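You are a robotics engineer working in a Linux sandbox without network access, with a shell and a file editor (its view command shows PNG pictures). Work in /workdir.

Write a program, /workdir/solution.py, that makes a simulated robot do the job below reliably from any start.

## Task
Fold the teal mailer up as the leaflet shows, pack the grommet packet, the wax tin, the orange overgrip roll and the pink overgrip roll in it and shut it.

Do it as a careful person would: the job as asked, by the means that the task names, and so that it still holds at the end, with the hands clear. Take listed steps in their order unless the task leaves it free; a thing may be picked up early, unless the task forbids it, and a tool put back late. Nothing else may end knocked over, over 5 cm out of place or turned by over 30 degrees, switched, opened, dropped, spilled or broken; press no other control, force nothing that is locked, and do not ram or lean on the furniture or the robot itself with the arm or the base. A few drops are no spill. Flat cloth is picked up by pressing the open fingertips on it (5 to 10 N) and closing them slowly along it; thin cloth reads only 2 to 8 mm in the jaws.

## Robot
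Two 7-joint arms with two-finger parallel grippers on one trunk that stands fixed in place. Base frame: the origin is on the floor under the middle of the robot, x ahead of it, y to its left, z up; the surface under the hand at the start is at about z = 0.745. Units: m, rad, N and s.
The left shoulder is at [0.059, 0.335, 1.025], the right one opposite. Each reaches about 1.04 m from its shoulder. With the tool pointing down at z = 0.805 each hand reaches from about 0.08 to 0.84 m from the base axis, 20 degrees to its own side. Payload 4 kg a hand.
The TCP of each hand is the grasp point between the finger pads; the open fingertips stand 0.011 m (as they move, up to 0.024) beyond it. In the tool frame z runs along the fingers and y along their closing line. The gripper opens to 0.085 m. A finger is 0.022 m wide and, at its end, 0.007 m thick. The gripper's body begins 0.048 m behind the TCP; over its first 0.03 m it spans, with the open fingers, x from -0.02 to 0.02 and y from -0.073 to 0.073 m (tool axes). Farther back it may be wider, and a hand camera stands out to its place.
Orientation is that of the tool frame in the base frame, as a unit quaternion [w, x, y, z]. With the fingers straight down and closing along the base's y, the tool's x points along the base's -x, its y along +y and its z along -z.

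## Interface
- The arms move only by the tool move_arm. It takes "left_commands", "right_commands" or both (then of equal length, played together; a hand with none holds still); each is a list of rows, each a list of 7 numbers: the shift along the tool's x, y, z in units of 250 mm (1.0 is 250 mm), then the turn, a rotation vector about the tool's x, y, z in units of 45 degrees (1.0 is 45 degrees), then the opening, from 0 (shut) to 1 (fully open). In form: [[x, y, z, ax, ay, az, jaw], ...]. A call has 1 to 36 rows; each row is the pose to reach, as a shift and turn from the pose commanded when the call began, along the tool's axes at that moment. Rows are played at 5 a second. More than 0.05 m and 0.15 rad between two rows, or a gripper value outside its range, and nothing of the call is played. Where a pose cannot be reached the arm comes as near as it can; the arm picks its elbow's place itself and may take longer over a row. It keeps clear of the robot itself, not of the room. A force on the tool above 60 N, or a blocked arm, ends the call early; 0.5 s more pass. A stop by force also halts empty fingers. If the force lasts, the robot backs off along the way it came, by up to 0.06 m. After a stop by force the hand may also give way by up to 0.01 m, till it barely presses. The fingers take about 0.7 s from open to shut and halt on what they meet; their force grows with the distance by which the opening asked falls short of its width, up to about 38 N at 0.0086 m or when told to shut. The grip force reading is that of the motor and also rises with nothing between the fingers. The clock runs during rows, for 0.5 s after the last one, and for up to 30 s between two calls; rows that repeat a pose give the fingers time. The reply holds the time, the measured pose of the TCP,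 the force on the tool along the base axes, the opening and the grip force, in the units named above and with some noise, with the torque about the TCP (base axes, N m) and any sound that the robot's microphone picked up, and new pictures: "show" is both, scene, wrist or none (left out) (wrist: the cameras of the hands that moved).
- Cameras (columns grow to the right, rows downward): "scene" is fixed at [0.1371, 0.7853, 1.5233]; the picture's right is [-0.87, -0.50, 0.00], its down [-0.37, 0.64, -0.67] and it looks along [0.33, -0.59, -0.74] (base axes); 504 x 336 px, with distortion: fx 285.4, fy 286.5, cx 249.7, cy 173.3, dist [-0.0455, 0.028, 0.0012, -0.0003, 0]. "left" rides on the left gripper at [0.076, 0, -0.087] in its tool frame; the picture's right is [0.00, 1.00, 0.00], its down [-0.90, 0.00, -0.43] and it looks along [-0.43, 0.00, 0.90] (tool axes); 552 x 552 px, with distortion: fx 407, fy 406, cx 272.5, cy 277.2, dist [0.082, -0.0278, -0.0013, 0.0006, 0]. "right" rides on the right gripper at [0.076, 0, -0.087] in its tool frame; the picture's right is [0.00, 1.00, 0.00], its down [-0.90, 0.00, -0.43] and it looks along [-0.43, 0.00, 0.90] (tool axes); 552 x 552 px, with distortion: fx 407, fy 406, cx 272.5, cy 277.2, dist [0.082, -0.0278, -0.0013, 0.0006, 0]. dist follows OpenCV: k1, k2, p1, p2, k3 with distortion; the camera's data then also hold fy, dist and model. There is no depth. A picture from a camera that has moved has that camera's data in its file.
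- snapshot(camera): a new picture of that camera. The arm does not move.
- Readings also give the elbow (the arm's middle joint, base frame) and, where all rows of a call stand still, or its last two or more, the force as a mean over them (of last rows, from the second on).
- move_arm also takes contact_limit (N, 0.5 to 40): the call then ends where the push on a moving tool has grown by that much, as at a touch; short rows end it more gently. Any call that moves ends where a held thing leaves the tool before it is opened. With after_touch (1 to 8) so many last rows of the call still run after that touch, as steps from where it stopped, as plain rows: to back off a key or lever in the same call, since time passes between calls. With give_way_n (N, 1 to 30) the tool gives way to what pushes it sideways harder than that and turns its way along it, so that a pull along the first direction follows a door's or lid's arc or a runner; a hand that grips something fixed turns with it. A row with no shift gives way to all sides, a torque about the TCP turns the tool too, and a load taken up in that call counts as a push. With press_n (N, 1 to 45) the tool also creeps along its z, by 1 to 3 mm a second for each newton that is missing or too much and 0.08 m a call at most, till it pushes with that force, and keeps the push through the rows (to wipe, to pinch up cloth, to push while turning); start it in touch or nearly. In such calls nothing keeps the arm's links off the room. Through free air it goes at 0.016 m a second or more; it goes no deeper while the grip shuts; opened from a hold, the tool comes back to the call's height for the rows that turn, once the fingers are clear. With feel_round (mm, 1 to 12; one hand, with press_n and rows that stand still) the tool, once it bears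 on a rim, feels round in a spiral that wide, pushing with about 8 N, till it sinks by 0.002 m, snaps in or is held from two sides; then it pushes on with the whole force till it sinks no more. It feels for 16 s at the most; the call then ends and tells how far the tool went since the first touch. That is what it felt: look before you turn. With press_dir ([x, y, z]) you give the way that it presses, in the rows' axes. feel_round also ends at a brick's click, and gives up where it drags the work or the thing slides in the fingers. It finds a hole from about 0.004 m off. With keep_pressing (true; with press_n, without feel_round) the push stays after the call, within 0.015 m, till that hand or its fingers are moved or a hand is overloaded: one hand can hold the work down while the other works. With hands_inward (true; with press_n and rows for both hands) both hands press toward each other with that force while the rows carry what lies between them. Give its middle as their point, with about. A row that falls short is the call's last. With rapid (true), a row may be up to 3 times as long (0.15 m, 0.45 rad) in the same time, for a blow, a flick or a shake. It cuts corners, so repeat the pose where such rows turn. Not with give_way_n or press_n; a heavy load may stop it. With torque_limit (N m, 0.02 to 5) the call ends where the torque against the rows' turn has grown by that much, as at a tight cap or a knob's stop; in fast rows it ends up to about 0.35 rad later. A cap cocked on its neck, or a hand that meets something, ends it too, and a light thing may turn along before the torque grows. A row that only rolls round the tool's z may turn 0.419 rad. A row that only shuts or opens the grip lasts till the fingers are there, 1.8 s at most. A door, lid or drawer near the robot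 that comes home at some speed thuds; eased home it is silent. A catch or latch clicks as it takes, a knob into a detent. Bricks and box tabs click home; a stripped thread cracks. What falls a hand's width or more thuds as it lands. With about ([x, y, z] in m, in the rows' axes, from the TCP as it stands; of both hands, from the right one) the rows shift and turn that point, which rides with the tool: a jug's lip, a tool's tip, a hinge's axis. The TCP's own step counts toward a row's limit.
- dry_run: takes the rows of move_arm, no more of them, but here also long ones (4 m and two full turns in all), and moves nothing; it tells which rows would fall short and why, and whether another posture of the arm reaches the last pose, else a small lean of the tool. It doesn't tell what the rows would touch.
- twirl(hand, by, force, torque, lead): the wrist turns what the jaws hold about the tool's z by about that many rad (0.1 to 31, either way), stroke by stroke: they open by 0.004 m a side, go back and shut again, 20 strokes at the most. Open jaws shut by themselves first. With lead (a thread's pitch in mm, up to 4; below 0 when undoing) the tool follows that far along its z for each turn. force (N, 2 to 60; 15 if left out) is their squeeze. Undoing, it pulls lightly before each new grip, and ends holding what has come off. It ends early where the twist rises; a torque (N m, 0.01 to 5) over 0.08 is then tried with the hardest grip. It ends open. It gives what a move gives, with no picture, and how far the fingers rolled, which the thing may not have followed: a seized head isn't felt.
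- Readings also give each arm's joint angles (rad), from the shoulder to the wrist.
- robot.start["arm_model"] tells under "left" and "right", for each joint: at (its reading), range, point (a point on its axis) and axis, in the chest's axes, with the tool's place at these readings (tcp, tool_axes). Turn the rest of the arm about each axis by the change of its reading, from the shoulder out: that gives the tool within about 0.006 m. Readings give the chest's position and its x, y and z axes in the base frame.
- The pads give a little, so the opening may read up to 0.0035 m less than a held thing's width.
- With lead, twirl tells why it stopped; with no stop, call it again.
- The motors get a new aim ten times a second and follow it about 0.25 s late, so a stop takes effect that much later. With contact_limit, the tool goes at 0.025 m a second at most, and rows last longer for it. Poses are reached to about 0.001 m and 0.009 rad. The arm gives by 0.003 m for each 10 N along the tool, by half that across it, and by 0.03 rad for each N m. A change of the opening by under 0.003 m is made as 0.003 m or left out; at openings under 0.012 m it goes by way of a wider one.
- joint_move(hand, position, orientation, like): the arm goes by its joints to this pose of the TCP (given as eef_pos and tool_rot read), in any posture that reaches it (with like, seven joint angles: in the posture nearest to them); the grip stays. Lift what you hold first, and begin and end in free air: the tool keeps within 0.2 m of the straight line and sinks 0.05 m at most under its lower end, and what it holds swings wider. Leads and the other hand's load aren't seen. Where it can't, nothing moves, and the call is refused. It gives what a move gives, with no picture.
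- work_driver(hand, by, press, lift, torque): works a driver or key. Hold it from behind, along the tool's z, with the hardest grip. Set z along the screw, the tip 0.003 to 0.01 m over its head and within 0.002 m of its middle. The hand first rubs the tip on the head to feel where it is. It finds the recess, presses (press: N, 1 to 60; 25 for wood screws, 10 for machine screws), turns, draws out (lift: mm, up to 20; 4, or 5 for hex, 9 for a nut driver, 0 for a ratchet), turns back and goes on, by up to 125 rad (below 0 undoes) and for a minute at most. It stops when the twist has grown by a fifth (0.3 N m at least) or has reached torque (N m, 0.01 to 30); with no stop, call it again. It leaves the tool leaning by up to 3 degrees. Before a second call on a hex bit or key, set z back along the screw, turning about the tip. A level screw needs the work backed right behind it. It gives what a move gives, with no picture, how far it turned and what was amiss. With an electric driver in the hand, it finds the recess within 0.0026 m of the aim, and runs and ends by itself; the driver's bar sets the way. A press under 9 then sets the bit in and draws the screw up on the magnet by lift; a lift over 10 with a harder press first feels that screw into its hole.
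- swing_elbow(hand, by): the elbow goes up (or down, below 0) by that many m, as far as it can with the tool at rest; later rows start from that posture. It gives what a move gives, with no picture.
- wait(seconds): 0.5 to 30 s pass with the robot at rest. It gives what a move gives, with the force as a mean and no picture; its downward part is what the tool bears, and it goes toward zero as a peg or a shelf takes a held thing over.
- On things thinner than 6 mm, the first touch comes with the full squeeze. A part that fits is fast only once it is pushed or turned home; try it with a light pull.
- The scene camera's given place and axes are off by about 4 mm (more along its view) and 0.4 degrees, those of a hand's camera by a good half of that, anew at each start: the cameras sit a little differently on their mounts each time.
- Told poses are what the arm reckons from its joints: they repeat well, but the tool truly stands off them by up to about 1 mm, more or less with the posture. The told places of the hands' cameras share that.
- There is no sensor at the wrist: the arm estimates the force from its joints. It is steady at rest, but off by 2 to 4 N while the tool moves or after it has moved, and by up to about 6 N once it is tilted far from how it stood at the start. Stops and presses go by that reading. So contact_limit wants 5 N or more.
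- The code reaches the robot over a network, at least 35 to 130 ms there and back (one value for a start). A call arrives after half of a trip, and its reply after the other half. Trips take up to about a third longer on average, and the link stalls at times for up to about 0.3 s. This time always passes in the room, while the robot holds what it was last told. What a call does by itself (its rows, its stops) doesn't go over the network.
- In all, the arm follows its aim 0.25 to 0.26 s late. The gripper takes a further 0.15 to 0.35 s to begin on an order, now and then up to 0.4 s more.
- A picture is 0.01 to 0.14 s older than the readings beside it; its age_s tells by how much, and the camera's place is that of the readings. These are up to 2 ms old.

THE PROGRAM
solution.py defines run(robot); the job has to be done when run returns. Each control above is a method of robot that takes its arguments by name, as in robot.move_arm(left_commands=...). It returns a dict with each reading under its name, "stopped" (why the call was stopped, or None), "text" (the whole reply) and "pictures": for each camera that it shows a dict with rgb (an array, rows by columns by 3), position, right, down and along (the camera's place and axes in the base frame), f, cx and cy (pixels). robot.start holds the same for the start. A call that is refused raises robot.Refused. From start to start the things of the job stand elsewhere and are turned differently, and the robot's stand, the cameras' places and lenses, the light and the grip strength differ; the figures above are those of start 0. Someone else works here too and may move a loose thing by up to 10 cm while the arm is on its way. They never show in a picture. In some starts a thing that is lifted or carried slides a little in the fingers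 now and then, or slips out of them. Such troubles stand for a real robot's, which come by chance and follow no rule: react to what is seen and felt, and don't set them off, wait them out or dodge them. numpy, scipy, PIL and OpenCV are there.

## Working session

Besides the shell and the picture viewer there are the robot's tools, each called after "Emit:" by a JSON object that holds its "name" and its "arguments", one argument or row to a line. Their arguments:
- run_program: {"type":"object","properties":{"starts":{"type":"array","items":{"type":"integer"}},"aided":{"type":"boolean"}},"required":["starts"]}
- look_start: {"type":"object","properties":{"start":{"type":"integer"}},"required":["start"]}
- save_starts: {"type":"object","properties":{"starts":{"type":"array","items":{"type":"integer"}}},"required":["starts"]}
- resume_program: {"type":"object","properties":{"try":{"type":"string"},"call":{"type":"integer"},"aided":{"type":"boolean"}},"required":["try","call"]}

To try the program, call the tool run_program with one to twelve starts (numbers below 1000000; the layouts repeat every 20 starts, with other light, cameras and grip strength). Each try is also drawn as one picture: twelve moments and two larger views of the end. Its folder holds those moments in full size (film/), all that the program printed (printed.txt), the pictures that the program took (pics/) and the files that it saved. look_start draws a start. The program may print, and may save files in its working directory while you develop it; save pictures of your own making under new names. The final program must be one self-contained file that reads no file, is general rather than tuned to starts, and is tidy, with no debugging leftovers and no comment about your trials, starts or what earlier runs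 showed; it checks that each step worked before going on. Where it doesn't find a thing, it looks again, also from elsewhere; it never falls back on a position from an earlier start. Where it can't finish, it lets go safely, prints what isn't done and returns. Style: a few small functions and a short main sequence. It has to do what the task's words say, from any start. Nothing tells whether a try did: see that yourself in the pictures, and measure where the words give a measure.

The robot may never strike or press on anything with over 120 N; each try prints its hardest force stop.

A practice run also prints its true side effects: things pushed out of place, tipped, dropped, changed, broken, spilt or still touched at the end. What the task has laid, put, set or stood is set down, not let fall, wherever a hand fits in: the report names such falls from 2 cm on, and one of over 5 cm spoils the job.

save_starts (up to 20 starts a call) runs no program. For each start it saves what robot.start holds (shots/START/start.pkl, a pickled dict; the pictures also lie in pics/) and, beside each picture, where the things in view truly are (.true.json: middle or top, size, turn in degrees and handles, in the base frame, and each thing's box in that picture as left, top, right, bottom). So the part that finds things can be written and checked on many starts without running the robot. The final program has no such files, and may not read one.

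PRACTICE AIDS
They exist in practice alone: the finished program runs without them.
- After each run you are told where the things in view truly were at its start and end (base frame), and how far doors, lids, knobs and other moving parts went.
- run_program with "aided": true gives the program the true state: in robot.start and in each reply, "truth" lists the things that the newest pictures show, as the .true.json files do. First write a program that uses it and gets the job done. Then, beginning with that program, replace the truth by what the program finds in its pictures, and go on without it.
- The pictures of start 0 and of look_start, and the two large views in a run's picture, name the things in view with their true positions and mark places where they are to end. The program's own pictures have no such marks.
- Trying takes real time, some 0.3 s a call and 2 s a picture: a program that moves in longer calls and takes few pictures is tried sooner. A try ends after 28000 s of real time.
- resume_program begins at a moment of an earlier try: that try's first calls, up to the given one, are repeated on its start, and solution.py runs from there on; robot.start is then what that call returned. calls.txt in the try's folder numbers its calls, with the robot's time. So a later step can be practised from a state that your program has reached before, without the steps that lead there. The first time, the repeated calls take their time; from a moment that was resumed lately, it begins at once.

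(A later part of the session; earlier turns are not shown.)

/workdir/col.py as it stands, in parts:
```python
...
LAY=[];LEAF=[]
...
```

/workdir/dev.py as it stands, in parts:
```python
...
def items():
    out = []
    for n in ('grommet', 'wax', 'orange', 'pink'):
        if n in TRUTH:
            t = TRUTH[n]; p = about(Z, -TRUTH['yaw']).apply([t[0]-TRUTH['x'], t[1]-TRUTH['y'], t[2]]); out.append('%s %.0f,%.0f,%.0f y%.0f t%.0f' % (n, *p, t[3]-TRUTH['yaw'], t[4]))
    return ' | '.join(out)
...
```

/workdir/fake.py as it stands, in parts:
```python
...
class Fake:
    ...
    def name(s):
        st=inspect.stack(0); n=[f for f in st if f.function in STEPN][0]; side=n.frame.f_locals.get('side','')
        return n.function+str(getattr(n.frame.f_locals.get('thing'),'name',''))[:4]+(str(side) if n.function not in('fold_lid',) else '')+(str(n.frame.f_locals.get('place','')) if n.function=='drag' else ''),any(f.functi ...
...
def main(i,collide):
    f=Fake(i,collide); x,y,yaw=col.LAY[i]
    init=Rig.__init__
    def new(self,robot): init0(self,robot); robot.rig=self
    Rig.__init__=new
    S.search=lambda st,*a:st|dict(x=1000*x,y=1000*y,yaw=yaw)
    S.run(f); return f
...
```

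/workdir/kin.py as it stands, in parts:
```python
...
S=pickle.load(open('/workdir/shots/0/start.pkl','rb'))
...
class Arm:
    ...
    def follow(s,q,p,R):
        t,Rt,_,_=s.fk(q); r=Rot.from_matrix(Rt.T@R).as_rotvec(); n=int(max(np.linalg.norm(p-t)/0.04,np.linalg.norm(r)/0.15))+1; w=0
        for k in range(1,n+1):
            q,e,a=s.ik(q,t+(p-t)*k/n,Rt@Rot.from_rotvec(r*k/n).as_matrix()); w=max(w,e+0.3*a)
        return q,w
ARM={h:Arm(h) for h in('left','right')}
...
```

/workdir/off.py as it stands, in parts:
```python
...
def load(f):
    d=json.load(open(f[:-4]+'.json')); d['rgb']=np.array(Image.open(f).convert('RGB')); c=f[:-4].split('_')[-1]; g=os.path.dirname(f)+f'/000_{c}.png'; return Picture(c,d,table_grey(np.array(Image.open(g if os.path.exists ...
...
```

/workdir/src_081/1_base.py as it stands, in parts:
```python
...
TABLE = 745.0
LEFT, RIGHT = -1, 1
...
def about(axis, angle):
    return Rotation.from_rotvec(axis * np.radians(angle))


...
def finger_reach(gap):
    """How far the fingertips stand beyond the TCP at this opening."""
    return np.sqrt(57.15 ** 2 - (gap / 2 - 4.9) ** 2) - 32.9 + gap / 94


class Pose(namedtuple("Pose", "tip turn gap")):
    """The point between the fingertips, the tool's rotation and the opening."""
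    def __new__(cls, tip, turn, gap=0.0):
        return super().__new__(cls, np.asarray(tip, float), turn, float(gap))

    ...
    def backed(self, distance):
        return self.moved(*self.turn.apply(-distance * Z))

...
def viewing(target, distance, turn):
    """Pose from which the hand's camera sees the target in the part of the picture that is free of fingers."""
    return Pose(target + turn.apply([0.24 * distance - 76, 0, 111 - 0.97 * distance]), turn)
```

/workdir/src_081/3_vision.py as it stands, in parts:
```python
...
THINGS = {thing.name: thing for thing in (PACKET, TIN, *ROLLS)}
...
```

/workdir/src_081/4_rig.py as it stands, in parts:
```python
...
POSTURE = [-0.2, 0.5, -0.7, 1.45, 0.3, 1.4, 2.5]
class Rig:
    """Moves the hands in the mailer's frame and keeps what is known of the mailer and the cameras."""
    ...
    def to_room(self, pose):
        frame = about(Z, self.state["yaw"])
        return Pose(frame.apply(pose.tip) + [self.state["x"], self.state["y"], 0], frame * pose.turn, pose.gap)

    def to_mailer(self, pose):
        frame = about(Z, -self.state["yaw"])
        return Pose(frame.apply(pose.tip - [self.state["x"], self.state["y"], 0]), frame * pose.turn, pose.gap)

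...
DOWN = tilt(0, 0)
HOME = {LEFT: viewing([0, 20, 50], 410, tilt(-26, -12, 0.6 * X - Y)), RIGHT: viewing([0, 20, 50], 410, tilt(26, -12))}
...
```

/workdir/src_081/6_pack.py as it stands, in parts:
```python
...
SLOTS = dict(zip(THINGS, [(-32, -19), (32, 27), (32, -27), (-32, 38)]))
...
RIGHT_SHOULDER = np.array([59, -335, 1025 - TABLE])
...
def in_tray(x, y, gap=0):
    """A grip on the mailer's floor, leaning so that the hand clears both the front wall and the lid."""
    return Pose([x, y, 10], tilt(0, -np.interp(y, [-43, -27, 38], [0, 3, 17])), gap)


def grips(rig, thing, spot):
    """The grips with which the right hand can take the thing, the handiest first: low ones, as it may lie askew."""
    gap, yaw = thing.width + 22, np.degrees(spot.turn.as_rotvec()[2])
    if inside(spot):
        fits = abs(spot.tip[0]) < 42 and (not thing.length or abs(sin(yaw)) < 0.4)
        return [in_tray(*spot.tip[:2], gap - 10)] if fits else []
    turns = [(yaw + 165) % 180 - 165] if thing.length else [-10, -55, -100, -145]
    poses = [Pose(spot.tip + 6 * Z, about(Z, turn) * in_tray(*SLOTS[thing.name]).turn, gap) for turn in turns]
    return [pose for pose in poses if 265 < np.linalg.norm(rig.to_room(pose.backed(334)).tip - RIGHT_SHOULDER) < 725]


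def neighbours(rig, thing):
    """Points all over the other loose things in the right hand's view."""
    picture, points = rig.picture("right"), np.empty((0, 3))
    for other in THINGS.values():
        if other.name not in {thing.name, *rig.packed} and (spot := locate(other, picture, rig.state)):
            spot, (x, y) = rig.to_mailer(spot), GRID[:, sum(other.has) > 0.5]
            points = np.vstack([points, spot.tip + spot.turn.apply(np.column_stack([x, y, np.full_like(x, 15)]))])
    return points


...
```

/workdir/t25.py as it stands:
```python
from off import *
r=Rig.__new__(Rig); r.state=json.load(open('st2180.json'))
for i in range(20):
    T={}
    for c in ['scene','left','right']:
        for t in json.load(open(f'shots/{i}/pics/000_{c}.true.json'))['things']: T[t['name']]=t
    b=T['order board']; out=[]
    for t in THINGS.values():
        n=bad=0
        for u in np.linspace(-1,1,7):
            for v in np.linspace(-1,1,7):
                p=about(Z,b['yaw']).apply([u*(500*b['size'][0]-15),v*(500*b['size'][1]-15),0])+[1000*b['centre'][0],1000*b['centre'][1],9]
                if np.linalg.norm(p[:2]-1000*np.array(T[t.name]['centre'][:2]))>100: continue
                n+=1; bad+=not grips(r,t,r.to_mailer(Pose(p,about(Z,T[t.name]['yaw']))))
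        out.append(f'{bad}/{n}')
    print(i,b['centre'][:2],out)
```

```bash
cd /workdir && cat src/4_rig.py
```

```text
# ---------------------------------------------------------------- the arms

POSTURE = [-0.2, 0.5, -0.7, 1.45, 0.3, 1.4, 2.5]


class Rig:
    """Moves the hands in the mailer's frame and keeps what is known of the mailer and the cameras."""

    def __init__(self, robot):
        self.robot, self.reply = robot, robot.start
        self.state = dict(FLAT)
        self.aims = {hand: self.reading(hand) for hand in SIDE}
        self.greys = {camera: table_grey(data["rgb"]) for camera, data in robot.start["pictures"].items()}
        self.expected, self.holds, self.seated, self.packed, self.attempts = {}, {}, set(), set(), Counter()
        self.sounds, self.warned, self.gripping = "", False, False

    def to_room(self, pose):
        frame = about(Z, self.state["yaw"])
        return Pose(frame.apply(pose.tip) + [self.state["x"], self.state["y"], 0], frame * pose.turn, pose.gap)

    def to_mailer(self, pose):
        frame = about(Z, -self.state["yaw"])
        return Pose(frame.apply(pose.tip - [self.state["x"], self.state["y"], 0]), frame * pose.turn, pose.gap)

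    def reading(self, hand):
        """The hand's measured pose in the room."""
        gap = np.clip(1000 * self.reply[SIDE[hand] + "_grip_width"], 0, 85)
        turn = Rotation.from_quat(np.roll(self.reply[SIDE[hand] + "_tool_rot"], -1))
        tcp = 1000 * np.array(self.reply[SIDE[hand] + "_eef_pos"]) - TABLE * Z
        return Pose(tcp, turn, gap).backed(-finger_reach(gap))

    def measured(self, hand):
        return self.to_mailer(self.reading(hand))

    def aimed(self, hand):
        return self.to_mailer(self.aims[hand])

    def push_up(self, hand):
        return self.reply[SIDE[hand] + "_ft_force"][2]

    def give(self, hand):
        """How far the arm has yielded to what the hand presses on."""
        return np.linalg.norm(self.reading(hand).tip - self.aims[hand].tip)

    def go(self, hand, *poses, **options):
        self.together({hand: poses}, **options)

    def together(self, paths, step=30, turn=7, **options):
        """Leads the hands through their poses in step with each other, in rows of at most that shift and turn."""
        paths = {hand: [self.aims[hand]] + [self.to_room(pose) for pose in path] for hand, path in paths.items()}
        rows = {hand: [] for hand in paths}
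        for legs in zip(*(zip(path, path[1:]) for path in paths.values())):
            size = max(max(np.linalg.norm(b.tip - a.tip) / step, np.degrees((a.turn.inv() * b.turn).magnitude()) / turn,
                           np.linalg.norm(b.backed(finger_reach(b.gap)).tip - a.backed(finger_reach(a.gap)).tip) / 45)
                       for a, b in legs)
            count = max(1, int(np.ceil(size - 1e-6)))
            for hand, (a, b) in zip(paths, legs):
                rows[hand] += [a.toward(b, k / count) for k in range(1, count + 1)]
        for first in range(0, len(next(iter(rows.values()))), 36):
            self.play({hand: poses[first:first + 36] for hand, poses in rows.items()}, **options)
            if self.reply["stopped"]:
                break

    def play(self, rows, **options):
        """One call of move_arm. A stop is a setback, but for a touch that was asked for and for card that was not gripped."""
        def row(start, pose):
            shift = pose.backed(finger_reach(pose.gap)).tip - start.backed(finger_reach(start.gap)).tip
            return [*(start.turn.inv().apply(shift) / 250).tolist(),
                    *((start.turn.inv() * pose.turn).as_rotvec() / (np.pi / 4)).tolist(), float(np.clip(pose.gap / 85, 0, 1))]
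        commands = {SIDE[hand] + "_commands": [row(self.aims[hand], pose) for pose in poses] for hand, poses in rows.items()}
        self.reply = self.robot.move_arm(**commands, **options)
        self.sounds += str(self.reply.get("heard") or "")
        rows = {hand: rows.get(hand, [self.aims[hand]] * len(next(iter(rows.values())))) for hand in SIDE}
        stop = "a pose was out of reach" if "out of reach" in self.reply["text"] else self.reply["stopped"]
        self.aims = {hand: self.reading(hand) if stop else rows[hand][-1] for hand in SIDE}
        if stop and "left the tool" in stop and not self.gripping:
            row = int(re.search(r"\d+|$", stop)[0] or 36)
            self.together({hand: map(self.to_mailer, poses[min(row, len(poses)) - 1:]) for hand, poses in rows.items()}, step=6)
        elif stop and "as much as was asked" not in stop:
            raise Setback(stop)

    def reset(self, hand, pose, like=None):
        """Goes to the pose by the joints, which also makes the commanded pose known exactly."""
        pose = self.to_room(pose).opened(self.aims[hand].gap)
        self.reply = self.robot.joint_move(
            hand=SIDE[hand], position=((pose.backed(finger_reach(pose.gap)).tip + TABLE * Z) / 1000).tolist(),
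            orientation=np.roll(pose.turn.as_quat(), 1).tolist(), like=like or list(self.reply[SIDE[hand] + "_joint angles"]))
        self.aims[hand] = self.reading(hand) if self.reply["stopped"] else pose

    def picture(self, camera):
        return Picture(camera, self.robot.snapshot(camera=camera)["pictures"][camera], self.greys[camera])


# ---------------------------------------------------------------- moves that many steps share

DOWN = tilt(0, 0)
HOME = {LEFT: viewing([0, 20, 50], 410, tilt(-26, -12, 0.6 * X - Y)), RIGHT: viewing([0, 20, 50], 410, tilt(26, -12))}


def travel(rig, paths):
    rig.together(paths, step=45, turn=8)


def pictures_from(rig, poses):
    """Brings the hands to rest at these poses, or as near as they come, and returns their cameras' pictures."""
    with suppress(Setback, rig.robot.Refused):
        travel(rig, {hand: [pose] for hand, pose in poses.items()})
        for hand, pose in poses.items():
            rig.reset(hand, pose)
    return [rig.picture(SIDE[hand]) for hand in poses]


def unwind(rig):
    """Brings both arms to the posture from which the wrists can turn inward."""
    for hand in sorted(SIDE, key=lambda hand: -rig.reply[SIDE[hand] + "_joint angles"][6]):
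        for x, z in ((0, 300), (-60, 360), (60, 330)):
            with suppress(rig.robot.Refused):
                rig.reset(hand, Pose([190 + 230 * hand, 30 + x, z], DOWN), POSTURE)
                break


def survey(rig):
    """Finds the flat blank and, from its outline in several views, how the cameras sit on their mounts."""
    views = [{hand: viewing([0, 70, 0], 450, tilt(30 * hand, -6, -hand * X)) for hand in SIDE},
             {hand: viewing([0, 40, 0], 430, tilt(41 * hand, -7, -hand * X - 0.4 * Y)) for hand in SIDE}, HOME]
    unwind(rig)
    for _ in range(3):
        pictures = []
        for poses in views:
            pictures += pictures_from(rig, poses)
            if poses is views[0] or agreement(rig.state, pictures) < 0.3:
                rig.state = fit(search(rig.state, pictures), pictures, PLACE)
        rig.state = fit(rig.state, pictures, PLACE | MOUNTS)
        if min(agreement(rig.state, [picture]) for picture in pictures) > 0.75:
            return
    raise Setback("the flat mailer is not to be seen")


def best_fit(guesses, pictures, hinges):
    """Fits the guesses as they are; failing that, at other places, with other angles of these hinges, and of all."""
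    best, score = None, -1
    for searched, enough in ((None, 0.8), ((), 0.8), (hinges, 0.7), (HINGES, 0)):
        spreads = PLACE | dict.fromkeys(HINGES, 1.5) | dict.fromkeys(searched or hinges, 10)
        for guess in guesses:
            state = fit(guess if searched is None else search(guess, pictures, searched), pictures, spreads)
            if agreement(state, pictures) > score + 0.03:
                best, score = state, agreement(state, pictures)
        if score >= enough:
            return best


def look(rig):
    """Measures the mailer's place and angles from the home poses, starting from what the last step should have done."""
    hinges = [name for name in HINGES if name in rig.expected and "ear" not in name]
    guesses = [rig.state | rig.expected, rig.state]
    rig.state, rig.expected, rig.gripping = guesses[0], {}, False
    for aside in (0, 0, -40, 40):
        pictures = pictures_from(rig, {hand: pose.moved(aside) for hand, pose in HOME.items()})
        best = best_fit(guesses, pictures, hinges)
        shift = np.hypot(best["x"] - rig.state["x"], best["y"] - rig.state["y"])
        rig.state, guesses = best, [best]
        if agreement(best, pictures) > 0.6 and shift < 60:
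            return
    raise Setback("the mailer is not to be seen as it should be")


def check_place(rig):
    """A last look before touching the mailer, in case it has been moved. It never warns twice running."""
    pictures = [rig.picture(camera) for camera in ("scene", *SIDE.values())]
    found = search(rig.state, pictures)
    gain = (cover(found, pictures) - cover(rig.state, pictures)) / (1 + sum(picture.teal.sum() for picture in pictures))
    rig.warned = not rig.warned and gain > 0.05 and np.hypot(found["x"] - rig.state["x"], found["y"] - rig.state["y"]) > 15
    if rig.warned:
        rig.expected = {name: found[name] for name in PLACE}
        raise Setback("the mailer seems to have been moved")


def hold(rig, hand, pose, force, way=None):
    """Holds the mailer down: the shut fingers are aimed as far into it as gives the force."""
    rig.go(hand, pose.moved(z=12), pose.moved(z=7), pose.moved(z=2))
    free, depth = rig.push_up(hand), 9
    way = unit(-0.25 * pose.turn.apply(Z) * [1, 1, 0] - Z if way is None else way)
    rig.holds[hand] = pose
    for _ in range(4):
        rig.go(hand, *[pose.moved(*depth * way)] * 2, step=3)
        felt = rig.push_up(hand) - free
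        last, depth = depth, min(32, 2 + (depth - 2) * min(2.6, force / max(felt, 1)))
        if abs(felt - force) < 0.11 * force or depth == last:
            break
    if felt < force / 2:
        raise Setback("the holding hand met nothing")


def release(rig, hand):
    pose = rig.holds.pop(hand, rig.aimed(hand))
    rig.go(hand, pose, pose.moved(z=10), step=8)
    travel(rig, {hand: [pose.backed(50).moved(z=50)]})


def on_floor(side, x=33, y=-5, backward=0, elevation=62):
    """Where a hand holds the mailer's floor, leaning out to its own side."""
    return touching(np.array([side * x, y, 3]), Z, lean(side, backward, elevation))


def above(pose):
    return [pose.backed(70).moved(z=70), pose.moved(z=35)]


def pinch(rig, paths):
    """Leads the open fingers along the paths and shuts them on the card."""
    rig.together(paths, step=15)
    rig.gripping = True
    rig.together({hand: [path[-1].opened(0)] * 2 for hand, path in paths.items()})
    if not all(0.6 < rig.measured(hand).gap < 14 for hand in paths):
        raise Setback("the fingers missed the card")


def back_off(rig):
    """Lets go of whatever is touched and draws both hands back."""
    for hand in SIDE:
        pose = rig.measured(hand)
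        if pose.tip[2] < 260:
            pose = pose.opened(pose.gap if hand in rig.holds else min(85, pose.gap + 14))
            for goal in (pose, pose.backed(70), pose.backed(90).moved(z=60)):
                with suppress(Setback):
                    rig.go(hand, goal, goal, step=15)
    rig.holds = {}
```

```bash
cd /workdir && python3 - <<'E'
p='src/6_pack.py'; s=open(p).read()
old=s[s.index("    poses = [Pose(spot.tip + 6 * Z, about(Z, turn)"):s.index("def neighbours")]
new='''    upright = [Pose(spot.tip + 6 * Z, about(Z, turn) * in_tray(*SLOTS[thing.name]).turn, gap) for turn in turns]
    leaning = [Pose(pose.tip, about(X, -15) * pose.turn, gap) for pose in upright]
    return in_reach(rig, upright) or in_reach(rig, leaning)


'''
s=s.replace(old,new)
s=s.replace('''def grips(rig, thing, spot):''','''def in_reach(rig, poses):
    """Those of the poses in which the right wrist is neither too near to its shoulder nor too far from it."""
    return [pose for pose in poses if 265 < np.linalg.norm(rig.to_room(pose.backed(334)).tip - RIGHT_SHOULDER) < 725]


def grips(rig, thing, spot):''')
open(p,'w').write(s)
p='t25.py'; s=open(p).read()
s=s.replace("    b=T['order board']; out=[]","    if 'order board' not in T or any(n not in T for n in THINGS): continue\n    b=T['order board']; out=[]")
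open(p,'w').write(s)
E
sh mk.sh && python3 t25.py; cat off.py | head -30; cat kin.py
```

```text
0 [0.389, -0.19] ['0/27', '0/27', '0/27', '0/27']
1 [0.487, -0.172] ['0/27', '0/28', '0/27', '0/27']
2 [0.481, -0.151] ['0/27', '0/27', '0/27', '0/27']
3 [0.404, -0.193] ['0/27', '0/28', '0/27', '0/27']
4 [0.345, -0.239] ['0/29', '0/27', '0/27', '0/27']
5 [0.474, -0.239] ['0/28', '0/27', '0/27', '0/27']
7 [0.426, -0.082] ['0/27', '0/27', '0/27', '0/27']
8 [0.362, -0.17] ['0/27', '0/27', '0/27', '0/27']
9 [0.361, -0.233] ['0/27', '0/27', '0/27', '0/27']
10 [0.425, -0.29] ['0/27', '0/27', '0/27', '0/27']
11 [0.485, -0.185] ['0/27', '0/27', '0/27', '0/27']
12 [0.472, -0.09] ['0/27', '0/27', '0/27', '0/27']
13 [0.47, -0.153] ['0/27', '0/27', '0/27', '0/27']
14 [0.324, -0.154] ['0/27', '0/28', '0/27', '0/27']
15 [0.451, -0.127] ['0/27', '0/29', '0/27', '0/27']
16 [0.352, -0.175] ['0/28', '0/27', '0/27', '0/27']
17 [0.477, -0.273] ['0/27', '0/27', '0/27', '0/27']
18 [0.585, -0.136] ['0/27', '0/27', '0/27', '0/27']
19 [0.455, -0.164] ['0/28', '0/27', '0/27', '0/27']
import json,glob,os,time,sys
from PIL import Image
from solution import *
np.set_printoptions(precision=1,suppress=True,linewidth=200)
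def load(f):
    d=json.load(open(f[:-4]+'.json')); d['rgb']=np.array(Image.open(f).convert('RGB')); c=f[:-4].split('_')[-1]; g=os.path.dirname(f)+f'/000_{c}.png'; return Picture(c,d,table_grey(np.array(Image.open(g if os.path.exists(g) else f).convert('RGB'))))
def groups(run):
    "yields (kind,[files]) in order"
    F=sorted(glob.glob(f'runs/{run}/pics/*.png'),key=lambda f:int(os.path.basename(f).split('_')[0])); F=[f for f in F if not os.path.basename(f).startswith('000')]; i=0
    while i<len(F):
        n=3 if 'scene' in F[i] else 2
        yield ('check' if n==3 else 'look',F[i:i+n]); i+=n
def states(run): return [json.loads(l) for l in open(f'runs/{run}/states.txt')]
def draw(p,st,more=()):
    im=np.uint8(np.clip(p.rgb*150,0,255)).copy(); im[~p.clear]//=2
    for s,c in ((st,(255,0,0)),*more):
        sh=mailer_shape(s)
        for face in np.split(np.int32(np.round(16*p.pixels(s,p.facing(sh)))),PANEL_ENDS[:-1]): cv2.polylines(im,[face],True,c,1,cv2.LINE_AA,4)
    return cv2.resize(im,(int(im.shape[1]*552/im.shape[0]),552))
def sheet(ims,name='v/a.png'): Image.fromarray(np.hstack(ims)).save(name)
import numpy as np,pickle
from scipy.spatial.transform import Rotation as Rot
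S=pickle.load(open('/workdir/shots/0/start.pkl','rb'))
def rm(a,t):
    K=np.array([[0,-a[2],a[1]],[a[2],0,-a[0]],[-a[1],a[0],0]]); return np.eye(3)+np.sin(t)*K+(1-np.cos(t))*K@K
class Arm:
    def __init__(s,h):
        m=S['arm_model'][h]; c=np.array(S['chest position']); s.h=h
        s.q0=np.array(m['at']); s.lim=np.array(m['range']); s.P=np.array(m['point'])+c; s.A=np.array(m['axis']); s.A/=np.linalg.norm(s.A,axis=1)[:,None]
        s.t=np.array(m['tcp'])+c; s.R=Rot.from_matrix(np.array(m['tool_axes']).T).as_matrix()
    def fk(s,q):
        R=np.eye(3); t=np.zeros(3); P=[];A=[]
        for i in range(7):
            P.append(R@s.P[i]+t); A.append(R@s.A[i]); r=rm(s.A[i],q[i]-s.q0[i]); t=t+R@(s.P[i]-r@s.P[i]); R=R@r
        return R@s.t+t,R@s.R,np.array(P),np.array(A)
    def ik(s,q,p,R,n=40,gain=0.15):
        q=q.copy(); mid=s.lim.mean(1); half=(s.lim[:,1]-s.lim[:,0])/2
        for it in range(n):
            t,Rt,P,A=s.fk(q); e=np.r_[p-t,0.3*Rot.from_matrix(R@Rt.T).as_rotvec()]
            if it>3 and np.linalg.norm(e)<1e-4: break
            J=np.vstack([np.cross(A,t-P).T,0.3*A.T]); W=np.ones(7)
            for k in range(2):
                Jw=J*W; Ji=Jw.T@np.linalg.inv(Jw@Jw.T+1e-4*np.eye(6)); dq=Ji@e
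                if it<3:
                    u=(q-mid)/half; dq+=(np.eye(7)-Ji@Jw)@(-gain*np.sign(u)*np.clip(np.abs(u)-0.75,0,1)*4*W)
                out=((q+dq<s.lim[:,0])|(q+dq>s.lim[:,1]))
                if not out.any(): break
                W[out]=1e-3
            q=np.clip(q+dq*min(1,0.3/np.abs(dq).max()),s.lim[:,0],s.lim[:,1])
        t,Rt,P,A=s.fk(q); return q,np.linalg.norm(p-t),Rot.from_matrix(R@Rt.T).magnitude()
    def follow(s,q,p,R):
        t,Rt,_,_=s.fk(q); r=Rot.from_matrix(Rt.T@R).as_rotvec(); n=int(max(np.linalg.norm(p-t)/0.04,np.linalg.norm(r)/0.15))+1; w=0
        for k in range(1,n+1):
            q,e,a=s.ik(q,t+(p-t)*k/n,Rt@Rot.from_rotvec(r*k/n).as_matrix()); w=max(w,e+0.3*a)
        return q,w
ARM={h:Arm(h) for h in('left','right')}
if __name__=='__main__':
    a=ARM['left']
    for q,p,r in (([-0.253,0.281,-0.482,1.7,0.086,1.269,2.562],[0.4236,0.2725,1.0068],[-0.044,-0.165,0.985,-0.007]),([-0.023,0.539,-0.447,1.897,0.22,0.843,2.276],[0.4233,0.2019,0.8568],[-0.049,-0.166,0.985,-0.006])):
        print(a.fk(np.array(q))[0],p); print(a.follow(a.q0,np.array(p),Rot.from_quat(r[1:]+r[:1]).as_matrix()),q)
```

```bash
cd /workdir && cat > t26.py <<'E'
from off import *
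from kin import ARM
r=Rig.__new__(Rig); r.state=json.load(open('st2180.json'))
A=ARM['right']
def fol(q,p):
    p=r.to_room(p); return A.follow(q,(p.backed(finger_reach(p.gap)).tip+TABLE*Z)/1000,p.turn.as_matrix())
q0,w=fol(np.array(POSTURE),HOME[RIGHT]); print(q0,w)
tg=r.to_mailer(Pose([400,-180,20],about(Z,-90)*DOWN)); q1,w=fol(q0,viewing(tg.tip,400,tg.turn)); print(q1,w)
for xy in [(260,-300),(250,-250),(280,-330),(240,-335),(300,-300),(230,-200),(230,-100)]:
    for t in list(THINGS.values())[::1]:
        out=[]
        for yaw in ([0,45,90,135] if t.length else [0]):
            sp=r.to_mailer(Pose([*xy,0],about(Z,yaw))); G=grips(r,t,sp); o=[]
            for g in G:
                q,W=q1,0
                for p in (g.backed(90),g,Pose([*g.tip[:2],48],g.turn,g.gap),Pose([175,0,48],in_tray(*SLOTS[t.name]).turn,g.gap)):
                    q,w=fol(q,p); W=max(W,w)
                o.append('%.0f/%.0f'%(1000*W,np.degrees(np.arccos(-g.turn.apply(Z)[2]))))
            out.append(','.join(o) or '-')
        print(xy,t.name[:6],out)
E
python3 t26.py
```

```text
[ 0.1  0.4 -1.   1.6  0.2  0.9  2.2] 5.526148021018821e-08
[-0.4  0.2 -1.   1.7  0.2  1.4  2.5] 3.3287656790864786e-07
(260, -300) gromme ['0/16', '0/13', '0/10', '0/19']
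(260, -300) wax ti ['0/15']
(260, -300) orange ['0/12,0/13,0/16,0/18']
(260, -300) pink o ['0/17']
(250, -250) gromme ['0/16', '0/13', '0/10', '0/19']
(250, -250) wax ti ['0/15']
(250, -250) orange ['0/12,0/13,0/16,0/18']
(250, -250) pink o ['0/17,0/17']
(280, -330) gromme ['0/16', '0/13', '0/10', '0/19']
(280, -330) wax ti ['0/15']
(280, -330) orange ['0/12,0/13,0/16,0/18']
(280, -330) pink o ['0/17']
(240, -335) gromme ['0/16', '-', '-', '0/19']
(240, -335) wax ti ['0/23,0/28']
(240, -335) orange ['0/16,0/18']
(240, -335) pink o ['0/17']
(300, -300) gromme ['0/16', '0/13', '0/10', '0/5']
(300, -300) wax ti ['0/15,0/15']
(300, -300) orange ['0/12,0/13,0/16,0/18']
(300, -300) pink o ['0/17,0/17']
(230, -200) gromme ['0/16', '0/13', '0/10', '0/19']
(230, -200) wax ti ['0/15,0/15']
(230, -200) orange ['0/12,0/13,0/16,0/18']
(230, -200) pink o ['0/17,0/17']
(230, -100) gromme ['0/5', '0/5', '0/5', '0/5']
(230, -100) wax ti ['0/15,0/15,0/15']
(230, -100) orange ['0/3,0/3,0/3,0/3']
(230, -100) pink o ['0/17,0/17,0/17']
```

```bash
cd /workdir && cat fake.py; sed -n 1,40p col.py
```

```text
import sys,pickle,inspect,numpy as np
import solution as S
from solution import *
import col
from kin import ARM
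np.set_printoptions(precision=2,suppress=True,linewidth=200)
STEPN={'survey','unwind','look','lift_wing','fold_back','drag','fold_front','fold_ears','stand_side','roll_side','squeeze_side','fold_lid','tuck_in','press_lid','reopen_lid','pick_up','put_in','find','pack','back_off'}
class Fake:
    Refused=KeyError
    def __init__(s,i,collide):
        s.start=pickle.load(open(f'shots/{i}/start.pkl','rb')); s.r=dict(s.start,text='',stopped=None); s.collide=collide
        s.q={h:np.array(s.start[h+'_joint angles']) for h in ARM}; s.cmd={h:(np.array(s.start[h+'_eef_pos']),Rotation.from_quat(np.roll(s.start[h+'_tool_rot'],-1)),1.) for h in ARM}
        s.rec={}; s.calls=0; s.rows=0
    def name(s):
        st=inspect.stack(0); n=[f for f in st if f.function in STEPN][0]; side=n.frame.f_locals.get('side','')
        return n.function+str(getattr(n.frame.f_locals.get('thing'),'name',''))[:4]+(str(side) if n.function not in('fold_lid',) else '')+(str(n.frame.f_locals.get('place','')) if n.function=='drag' else ''),any(f.function=='travel' for f in st),n.lineno
    def note(s,k,key,v,line):
        d=s.rec.setdefault(k,{})
        if key not in d or v<d[key][0]: d[key]=(v,line)
    def move_arm(s,left_commands=None,right_commands=None,**k):
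        C={h:c for h,c in(('left',left_commands),('right',right_commands)) if c}; nm,free,line=s.name(); base=dict(s.cmd); s.calls+=1
        for i in range(len(next(iter(C.values())))):
            s.rows+=1
            for h,c in C.items():
                p0,R0,_=base[h]; r=np.array(c[i]); p=p0+R0.apply(r[:3]*.25); R=R0*Rotation.from_rotvec(r[3:6]*np.pi/4)
                assert np.linalg.norm(p-s.cmd[h][0])<0.05 and (s.cmd[h][1].inv()*R).magnitude()<0.15,(nm,line)
                s.cmd[h]=(p,R,r[6]); a=ARM[h]; s.q[h],e,an=a.ik(s.q[h],p,R.as_matrix())
                s.note(nm,h[0]+'err',-1000*(e+.3*an),line); m=np.minimum(s.q[h]-a.lim[:,0],a.lim[:,1]-s.q[h])
                for j in(3,5,6): s.note(nm,h[0]+'j%d'%(j+1),m[j],line)
                P=a.fk(s.q[h])[2]; s.note(nm,'maxy',-P[:,1].max(),line)
            if s.collide and (i%2==0 or i==len(c)-1):
                H={}
                for h,hand in(('left',LEFT),('right',RIGHT)):
                    p,R,j=s.cmd[h]; q=s.rig.to_mailer(Pose(1000*p-TABLE*Z,R,85*j).backed(-finger_reach(85*j))); H[h]=col.hand(q.tip,q.turn,round(j*10)/10)
                if np.linalg.norm(s.cmd['left'][0]-s.cmd['right'][0])<.35: s.note(nm,'hands',col.between(H['left'],H['right'])[0],line)
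                if free:
                    st=s.rig.state|(s.rig.expected if s.touched==nm else {}); kw=dict(B=st['back'],F=st['front'],L=st['lid'],K=st['tuck'])
                    for n in('left','right'): kw|={n[0]+a:st[n+' '+b] for a,b in dict(be='back ear',fe='front ear',W='wing',O='outer',T='top',I='inner').items()}
                    for h in C:
                        for g,a,b in col.gaps(H[h],col.panels(**kw),lim=8)[:1]: s.note(nm,'gap %s %s-%s'%(h[0],a,b),g,line)
        if not free: s.touched=nm if nm!=s.checked or True else None
        return s.reply()
    touched=None; checked=None
    def reply(s):
        for h in ARM:
            p,R,j=s.cmd[h]; s.r[h+'_eef_pos']=p; s.r[h+'_tool_rot']=np.roll(R.as_quat(),1); s.r[h+'_grip_width']=max(j*.085,.002); s.r[h+'_joint angles']=s.q[h]
        s.r['heard']='click click'
        return dict(s.r)
    def joint_move(s,hand,position,orientation,like):
        R=Rotation.from_quat(np.roll(orientation,-1)); s.cmd[hand]=(np.array(position),R,s.cmd[hand][2]); s.q[hand],w=ARM[hand].follow(np.array(like),np.array(position),R.as_matrix())
        s.note(s.name()[0],hand[0]+'err',-1000*w,0); s.touched=None; return s.reply()
def main(i,collide):
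    f=Fake(i,collide); x,y,yaw=col.LAY[i]
    init=Rig.__init__
    def new(self,robot): init0(self,robot); robot.rig=self
    Rig.__init__=new
    S.search=lambda st,*a:st|dict(x=1000*x,y=1000*y,yaw=yaw)
    S.run(f); return f
init0=Rig.__init__
S.fit=lambda st,*a:st; S.agreement=lambda *a:1; S.ends_upright=lambda *a: True; S.fit=lambda st,*a:st; S.agreement=lambda *a:1; S.check_place=lambda rig:None; Rig.picture=lambda *a:None
Rig.push_up=lambda s,h:1.5*max(0,(s.holds[h].tip[2] if h in s.holds else -99)-s.aimed(h).tip[2])
def measured(s,h):
    p=s.aimed(h); fr=inspect.currentframe().f_back
    if fr.f_code.co_name=='lift_flap':
        L=fr.f_locals; return Pose(np.array(L['edge'])+11*L['outward'],p.turn)
    return p.opened(max(p.gap,2))
Rig.measured=measured
Rig.give=lambda s,h:5; S.follow_mailer=lambda rig:0; S.holds_thing=lambda rig,thing:True
import json
def fake_sight(rig,thing,pose,near=None):
    pictures_from(rig,{RIGHT:pose})
    if pose is S.OVER_MAILER: return Pose([*S.SLOTS[thing.name],0],Rotation.identity())
    t=[t for c in('scene','right') for t in json.load(open(f'shots/{LAYOUT}/pics/000_{c}.true.json'))['things'] if t['name']==thing.name][0]
    return rig.to_mailer(Pose([1000*t['centre'][0],1000*t['centre'][1],9],about(Z,t['yaw'] if thing is S.PACKET else 0)))
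S.sight=fake_sight
if __name__=='__main__':
    collide=sys.argv[1]=='c'; only=sys.argv[2]
    if only=='early':
        S.fold_front=lambda rig:(_ for _ in ()).throw(KeyError("early")); S.back_off=lambda rig:0
    if only in('pack','sides'):
        done=dict(back=90,front=90)|{n:90 for n in HINGES if n.split()[-1] in('ear','outer','top','inner')} if only=='pack' else dict(back=57,front=64)|{n:66 for n in HINGES if 'ear' in n}
        def survey(rig): unwind(rig); rig.state=FLAT|done|dict(zip(PLACE,S.PACKING_PLACE if only=='pack' else S.FOLDING_PLACE)); look(rig)
        S.survey=survey; S.shutting=lambda rig:None
        if only=='sides': S.packing=lambda rig:None
    for i in map(int,sys.argv[3:]):
        LAYOUT=i; f=main(i,collide); print('layout',i,col.LAY[i],f.calls,'calls',f.rows,'rows')
        for k,d in f.rec.items():
            o=['%s %.2f@%d'%(n,v,l) for n,(v,l) in d.items() if (n.endswith('err') and v<-1) or (n[1]=='j' and v<.2) or (n=='hands' and v<45) or n.startswith('gap') or (n=='maxy' and v<-.72)]
            if o: print('  ',k,', '.join(o))
import numpy as np
from scipy.spatial.transform import Rotation as Rot
from scipy.spatial import cKDTree
from lib import aim,sd,cd,ext,unit
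from kin import ARM
def prism(poly,x0,x1,d=4):
    P=np.array(poly,float); out=[]
    for a,b in zip(P,np.roll(P,-1,0)):
        n=int(np.linalg.norm(b-a)/d)+1; out+= [a+(b-a)*k/n for k in range(n)]
    E=np.array(out); pts=[np.c_[np.full(len(E),x),E] for x in np.linspace(x0,x1,int((x1-x0)/d)+2)]
    G=np.stack(np.meshgrid(np.arange(P[:,0].min(),P[:,0].max(),d),np.arange(P[:,1].min(),P[:,1].max(),d)),-1).reshape(-1,2); G=G[sdf(P,G)<0]
    return np.vstack(pts+[np.c_[np.full(len(G),x),G] for x in(x0,x1)])
def sdf(P,Q):
    d=np.full(len(Q),1e9); ins=np.zeros(len(Q),bool)
    for a,b in zip(P,np.roll(P,-1,0)):
        e=b-a; t=np.clip((Q-a)@e/(e@e),0,1); d=np.minimum(d,np.linalg.norm(Q-a-t[:,None]*e,axis=1))
        if a[1]!=b[1]: ins^=((a[1]>Q[:,1])!=(b[1]>Q[:,1]))&(Q[:,0]<a[0]+(Q[:,1]-a[1])*e[0]/e[1])
    return np.where(ins,-d,d)
def rect(a,b,c,d): return [(a,c),(b,c),(b,d),(a,d)]
def cyl(r,h0,h1,d=7):
    a=np.arange(0,2*np.pi,d/r); return np.vstack([np.c_[r*np.cos(a),r*np.sin(a),0*a+h] for h in np.arange(h0,h1,d)])
_c={}
def grip(jaw):
    jaw=round(jaw,2)
    if jaw in _c: return _c[jaw]
    g=jaw*42.5; s=(ext(jaw)-ext(0))*1000; k=62+13*np.sqrt(jaw); kh=86+(103+13-86)*jaw**0.7+s
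    m=lambda P:np.vstack([P,P*[1,-1,1]])
    parts={'pad':m(prism(rect(g,g+6.5,0,37),-11,11,2.5)),'back':m(prism(rect(g+6.5,g+12.5,6,41),-10,10,3)),
     'link':m(prism([(g+1,38),(g+14,40),(g+30,44),(k,kh-3),(k-3,kh+6),(40,104+s),(8,80+s)],-14,14)),
     'link2':m(prism([(g*.7+2,60+s/2),(g*.7+18,60+s/2),(k-20,kh),(20,105+s),(2,85+s)],-19.5,19.5,5)),
     'palm':prism([(-20,72+s),(20,72+s),(42,104+s),(38,125+s),(-38,125+s),(-42,104+s)],-16,16,5),
     'body':cyl(38,125+s,168+s),'box':prism(rect(-16,16,106+s,143+s),-55,-30,6),
     'cam':np.vstack([prism(rect(-16,16,108+s,141+s),62,99,6),prism(rect(-5,5,130+s,152+s),36,62,6)]),
     'wrist':np.vstack([cyl(46,168+s,380+s,9),prism(rect(-46,46,168+s,200+s),0,80,8)])}
    _c[jaw]={n:P*[1,1,-1] for n,P in parts.items()}; return _c[jaw]
def hand(tip,R,jaw): return {n:R.apply(P)+tip for n,P in grip(jaw).items()}
EAR=[(0,2.5),(58,2.5),(62,6.5),(62,44.5),(37,58.5),(0,60.5)]
WING=[(0,2),(18.6,8.5),(30.6,23.5),(42.6,41.5),(53,59),(53,104),(0,122.5)]
def panels(B=0,F=0,L=0,K=0,**a):
    """name -> (origin, u, v, polygon); mid-plane"""
```

```bash
cd /workdir && cat > t27.py <<'E'
import sys, fake, col, pickle, os
import solution as S
from solution import *
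S.fold_front=lambda rig:(_ for _ in ()).throw(KeyError("early")); S.back_off=lambda rig:0
for x in (.35,.47):
  for y in (.11,.32):
    for yaw in (-66,-110):
        col.LAY[0]=(x,y,yaw)
        try: f=fake.main(0,False)
        except Exception as e:
            import traceback; traceback.print_exc(); raise
        print('layout',col.LAY[0],f.calls,'calls',f.rows,'rows')
        for k,d in f.rec.items():
            o=['%s %.2f@%d'%(n,v,l) for n,(v,l) in d.items() if (n.endswith('err') and v<-1) or (n[1]=='j' and v<.05)]
            if o: print('  ',k,', '.join(o))
E
timeout 550 python3 t27.py 2>&1 | grep -v '^Not done'; python3 -c "
import col; print(col.LAY)"
```

```text
layout (0.35, 0.11, -66) 39 calls 335 rows
   look lerr -73.30@580, lj4 0.00@580
   fold_back lerr -133.43@716, lj4 0.00@712, lj7 0.00@712
layout (0.35, 0.11, -110) 39 calls 337 rows
layout (0.35, 0.32, -66) 39 calls 330 rows
layout (0.35, 0.32, -110) 39 calls 330 rows
   fold_back lj6 0.00@715
   drag(446, 308, -81) lerr -33.76@726, lj6 0.00@726
layout (0.47, 0.11, -66) 39 calls 335 rows
   look lerr -14.71@580, lj4 0.00@580
   fold_back lerr -14.59@716, lj4 0.00@716
layout (0.47, 0.11, -110) 39 calls 338 rows
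layout (0.47, 0.32, -66) 39 calls 325 rows
   lift_wing rerr -80.47@687, rj4 0.00@687
   look rerr -54.59@580, rj4 0.00@580, rj6 0.00@580, rj7 0.00@580
   fold_back rerr -26.79@708, rj6 0.00@708, rj7 0.00@708
layout (0.47, 0.32, -110) 39 calls 329 rows
   fold_back lerr -65.30@715, lj4 0.00@708, lj6 0.00@708, lj7 0.00@715
   drag(446, 308, -81) lerr -105.13@726, lj6 0.00@726
[(0.356, 0.292, -71.0), (0.409, 0.299, -81.0), (0.363, 0.178, -99.0), (0.358, 0.216, -75.0), (0.362, 0.25, -81.0), (0.362, 0.158, -78.0), (0.414, 0.23, -68.0), (0.459, 0.258, -84.0), (0.361, 0.313, -85.0), (0.361, 0.22, -90.0), (0.416, 0.162, -86.0), (0.457, 0.202, -92.0), (0.365, 0.259, -80.0), (0.365, 0.25, -101.0), (0.359, 0.202, -91.0), (0.361, 0.266, -93.0), (0.357, 0.196, -90.0), (0.366, 0.119, -108.0), (0.457, 0.237, -79.0), (0.457, 0.238, -96.0)]
```

```bash
cd /workdir && sed -n 1,135p src/5_fold.py; sed -n 705,730p solution.py | cut -c1-150 | nl -v705
```

```text
# ---------------------------------------------------------------- folding

def lift_flap(rig, hand, held, edge, outward, turn, radius, give, way=None):
    """Creases a flap that lies flat and gets a fingertip under it, while the other hand holds the mailer.

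    The fingertip is pressed against the flap's edge till the arm gives by so much, and lifts the edge by friction.
    Returns the function that gives the fingertip's poses on the flap's arc.
    """
    beside = Pose(np.array(edge) + 16.5 * outward, turn)
    travel(rig, {hand: above(beside), -hand: above(held)})
    check_place(rig)
    hold(rig, -hand, held, min(27 + give, 37), way)
    rig.go(hand, beside.moved(z=5))
    rig.go(hand, beside.moved(z=-3), step=2)
    pose, push = beside.moved(*-outward).moved(z=rig.measured(hand).tip[2] - 0.3), give + 4
    rig.go(hand, pose)
    for _ in range(4):
        pose = pose.moved(*-push * outward)
        rig.go(hand, pose, step=3)
        push = give - (rig.measured(hand).tip - pose.tip) @ outward
        if push < 0.8:
            break

    def arc(angle, farther=0, lower=0):
        spoke = swing(outward, Z, angle)[0] * (radius + farther)
        return Pose(pose.tip * [1, 1, 0] - radius * outward + spoke - lower * Z, turn)
    rig.go(hand, *map(arc, range(2, 47, 2)))
    rig.go(hand, arc(46, 10), arc(25, 18, 8), arc(13, 18, 9), step=8)
    return arc


def lift_wing(rig):
    """Stands the lid's left wing up, as a handle."""
    rig.expected = {"left wing": 37}
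    held = on_floor(RIGHT, 25, 200, -20, 58)
    arc = lift_flap(rig, LEFT, held, [-145.5, 210, 0], -X, tilt(0, 0, X), 48, 5.5)
    rig.go(LEFT, *(arc(angle, 4, 10) for angle in range(18, 79, 5)))
    rig.go(LEFT, arc(50, 14, 0), arc(50, 14, 0).moved(-20, 0, 60), step=15)
    release(rig, RIGHT)


def wing_handle(back, wing, out=23, gap=0, lid=0):
    """The left hand's grip on the left wing, from the side."""
    panel = wing_panel(lid_panel(lid, back), LEFT, wing)
    return Pose(panel.at(out, 50), aim(-panel.along, panel.across), gap)


def fold_back(rig):
    """Swings the lid forward by its wing, which creases the back wall."""
    rig.expected = {"back": 62, "lid": 0, "left wing": 5}
    start, held = rig.state["back"], on_floor(RIGHT, -20, -10, -25, 58)

    def swung(back, **options):
        return wing_handle(back, np.interp(back, [20, 45, 70, 90, 115, 140], [45, 42, 32, 22, 0, -22]), **options)
    wing = rig.state["left wing"] + 6
    waiting = wing_handle(start, wing, 80, 38)
    travel(rig, {LEFT: [waiting.moved(z=90), waiting], RIGHT: above(held)})
    check_place(rig)
    hold(rig, RIGHT, held, 36)
    pinch(rig, {LEFT: [wing_handle(start, wing, gap=38)]})
    rig.go(LEFT, *map(swung, np.linspace(start, 95, 20)))
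    release(rig, RIGHT)
    travel(rig, {RIGHT: [HOME[RIGHT].moved(80, -60, -60)]})
    rig.go(LEFT, *map(swung, [*range(100, 146, 5), *range(140, 69, -5)]))
    rig.go(LEFT, *[swung(70, gap=34)] * 3, swung(70, out=85, gap=34))


def drag(rig, place):
    """Slides the mailer to that place, by the left wall once it stands and by the wing before that."""
    rig.expected = dict(zip(PLACE, place))
    if locked(rig.state, LEFT):
        grip = Pose([-100, 0, 37], DOWN)
    else:
        grip = wing_handle(rig.state["back"], rig.state["left wing"], lid=rig.state["lid"])
    travel(rig, {LEFT: [grip.backed(70).moved(z=50).opened(36), grip.backed(60).opened(36)]})
    check_place(rig)
    pinch(rig, {LEFT: [grip.opened(36)]})
    start = rig.to_room(grip.moved(z=1.5))
    rig.state = rig.state | rig.expected
    start, end = rig.to_mailer(start), grip.moved(z=1.5)
    rig.together({LEFT: [start, end, grip], RIGHT: [rig.aimed(RIGHT), HOME[RIGHT], HOME[RIGHT]]}, step=15, turn=3)
    rig.go(LEFT, *[grip.opened(36)] * 3, grip.backed(65).opened(36))


def fold_front(rig):
    """Creases the front wall."""
    rig.expected = {"front": 71}

    def pushing(angle, clear=0):
        wall = end_wall(-1, angle)
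        return touching(wall.at(50, 30, -1.5 - clear), -wall.normal, tilt(min(20, (angle - 80) / 1.5), 0))
    arc = lift_flap(rig, RIGHT, on_floor(LEFT, -15, 20, 0, 55), [30, -128.5, 0], -Y, DOWN, 61.5, 14, [-0.1, -0.38, -1])
    rig.go(RIGHT, *(arc(angle, 5.5, 10) for angle in range(18, 79, 5)))
    rig.go(RIGHT, *map(pushing, [*range(85, 151, 5), *range(140, 79, -10)]), pushing(70, 5), pushing(65, 20))
    travel(rig, {RIGHT: [pushing(65, 20).moved(60, 0, 90)]})
    release(rig, LEFT)


def pushing_ear(side, end, wall, angle, clear=0):
    ear = ear_panel(end_wall(end, wall), side, angle)
    point = ear.at(np.interp(angle, [0, 90], [44, 48]), np.interp(angle, [0, 45, 100, 150], [33, 30, 20, 8]), -1.5 - clear)
    return touching(point, -ear.normal, lean(side, end * np.interp(angle, [0, 40, 150], [10, 5, -30]),
                                             np.interp(angle, [0, 150], [40, 52]), end * np.interp(angle, [0, 60], [-20, 0])))


def fold_ears(rig, side):
    """Creases the two ears of one side inward."""
    rig.expected = {f"{SIDE[side]} back ear": 80, f"{SIDE[side]} front ear": 80, "back": rig.state["back"] - 2,
                    "front": rig.state["front"] - 2}
    held = on_floor(-side)
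    for end, wall in ((1, "back"), (-1, "front")):
        pushing = partial(pushing_ear, side, end, rig.state[wall])
        first = pushing(0, 12)
        approach = [Pose([side * 195, 0.8 * first.tip[1], 100], first.turn), first.moved(side * 40, end * 8, 15)]
        if -side not in rig.holds:
            travel(rig, {side: approach, -side: above(held)})
            check_place(rig)
            hold(rig, -side, held, 34)
        else:
            travel(rig, {side: approach})
        rig.go(side, first, *map(pushing, np.linspace(0, 157, 25)))
        rig.go(side, *map(pushing, range(140, 69, -10)), pushing(62, 10), pushing(62, 10).moved(side * 20, 0, 60))
    travel(rig, {side: [HOME[side]]})
    release(rig, -side)


def stand_side(rig, side):
    """Creases one side's outer wall, so that it stands half up."""
    names = [f"{SIDE[side]} {part}" for part in ("outer", "top", "inner")]
    rig.expected = dict(zip(names, (43, 1, 17)))
    turn, held = tilt(0, 0, -side * X), on_floor(-side)

    def lifting(outer, inner):
        wall = side_wall(side, outer, 0.4 * min(inner, 30), inner - 0.4 * min(inner, 30))[2]
        return Pose(wall.at(61.5, 0, -1.5) + [side * 8, 0, -10], turn)
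   705	        return wing_handle(back, np.interp(back, [20, 45, 70, 90, 115, 140], [45, 42, 32, 22, 0, -22]), **options)
   706	    wing = rig.state["left wing"] + 6
   707	    waiting = wing_handle(start, wing, 80, 38)
   708	    travel(rig, {LEFT: [waiting.moved(z=90), waiting], RIGHT: above(held)})
   709	    check_place(rig)
   710	    hold(rig, RIGHT, held, 36)
   711	    pinch(rig, {LEFT: [wing_handle(start, wing, gap=38)]})
   712	    rig.go(LEFT, *map(swung, np.linspace(start, 95, 20)))
   713	    release(rig, RIGHT)
   714	    travel(rig, {RIGHT: [HOME[RIGHT].moved(80, -60, -60)]})
   715	    rig.go(LEFT, *map(swung, [*range(100, 146, 5), *range(140, 69, -5)]))
   716	    rig.go(LEFT, *[swung(70, gap=34)] * 3, swung(70, out=85, gap=34))
       
       
   717	def drag(rig, place):
   718	    """Slides the mailer to that place, by the left wall once it stands and by the wing before that."""
   719	    rig.expected = dict(zip(PLACE, place))
   720	    if locked(rig.state, LEFT):
   721	        grip = Pose([-100, 0, 37], DOWN)
   722	    else:
   723	        grip = wing_handle(rig.state["back"], rig.state["left wing"], lid=rig.state["lid"])
   724	    travel(rig, {LEFT: [grip.backed(70).moved(z=50).opened(36), grip.backed(60).opened(36)]})
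   725	    check_place(rig)
   726	    pinch(rig, {LEFT: [grip.opened(36)]})
   727	    start = rig.to_room(grip.moved(z=1.5))
   728	    rig.state = rig.state | rig.expected
```

```bash
cd /workdir && cat > t28.py <<'E'
import sys, fake, col, pickle, os, io, contextlib
import solution as S
from solution import *
S.fold_front=lambda rig:(_ for _ in ()).throw(KeyError("early")); S.back_off=lambda rig:0
L=list(col.LAY)
P=[(x,y,yaw) for x in map(float,sys.argv[1].split(',')) for y in (.12,.17,.22,.27,.315) for yaw in (-69,-79,-90,-100,-109)]
for p in P:
    col.LAY[0]=p
    with contextlib.redirect_stdout(io.StringIO()): f=fake.main(0,False)
    out=[]
    for k,d in f.rec.items():
        o=['%s %.0f@%d'%(n,v,l) for n,(v,l) in d.items() if (n.endswith('err') and v<-1)]
        if o: out.append(k[:9]+' '+', '.join(o))
    if out: print(p,' | '.join(out),flush=True)
E
export OMP_NUM_THREADS=1; time (timeout 560 python3 t28.py .356,.40 > /tmp/a.txt 2>&1 & timeout 560 python3 t28.py .43,.46 > /tmp/b.txt 2>&1; wait); cat /tmp/a.txt /tmp/b.txt
```

```text
(0.356, 0.12, -69) look lerr -43@580 | fold_back lerr -72@712
(0.356, 0.12, -79) fold_back lerr -69@712
(0.356, 0.17, -69) fold_back lerr -38@712
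(0.356, 0.315, -109) drag(446, lerr -29@726
(0.4, 0.12, -69) look lerr -293@580 | fold_back lerr -178@712 | drag(446, lerr -230@733
(0.4, 0.12, -79) fold_back lerr -109@712
(0.4, 0.17, -69) fold_back lerr -87@712
(0.4, 0.27, -109) drag(446, lerr -19@726
(0.4, 0.315, -69) lift_wing rerr -13@687 | look rerr -66@580 | fold_back rerr -40@708
(0.4, 0.315, -100) drag(446, lerr -9@726
(0.4, 0.315, -109) fold_back lerr -17@715 | drag(446, lerr -52@726
(0.43, 0.12, -69) look lerr -9@580 | fold_back lerr -173@712
(0.43, 0.17, -69) fold_back lerr -114@712
(0.43, 0.22, -109) drag(446, lerr -6@726
(0.43, 0.27, -69) lift_wing rerr -5@687
(0.43, 0.27, -109) drag(446, lerr -39@726
(0.43, 0.315, -69) lift_wing rerr -35@687 | look rerr -60@580 | fold_back rerr -35@708
(0.43, 0.315, -100) drag(446, lerr -25@726
(0.43, 0.315, -109) fold_back lerr -34@715 | drag(446, lerr -70@726
(0.46, 0.22, -109) drag(446, lerr -28@726
(0.46, 0.27, -69) lift_wing rerr -28@687 | look rerr -91@0 | fold_back rerr -67@708
(0.46, 0.27, -100) drag(446, lerr -10@726
(0.46, 0.27, -109) fold_back lerr -32@708 | drag(446, lerr -59@726
(0.46, 0.315, -69) lift_wing rerr -58@687 | look rerr -51@0 | fold_back rerr -27@708
(0.46, 0.315, -79) lift_wing rerr -17@687 | look rerr -16@580
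(0.46, 0.315, -100) fold_back lerr -3@708 | drag(446, lerr -42@726
(0.46, 0.315, -109) fold_back lerr -51@715 | drag(446, lerr -89@726
real	0m31.784s
user	1m2.316s
sys	0m0.168s
```

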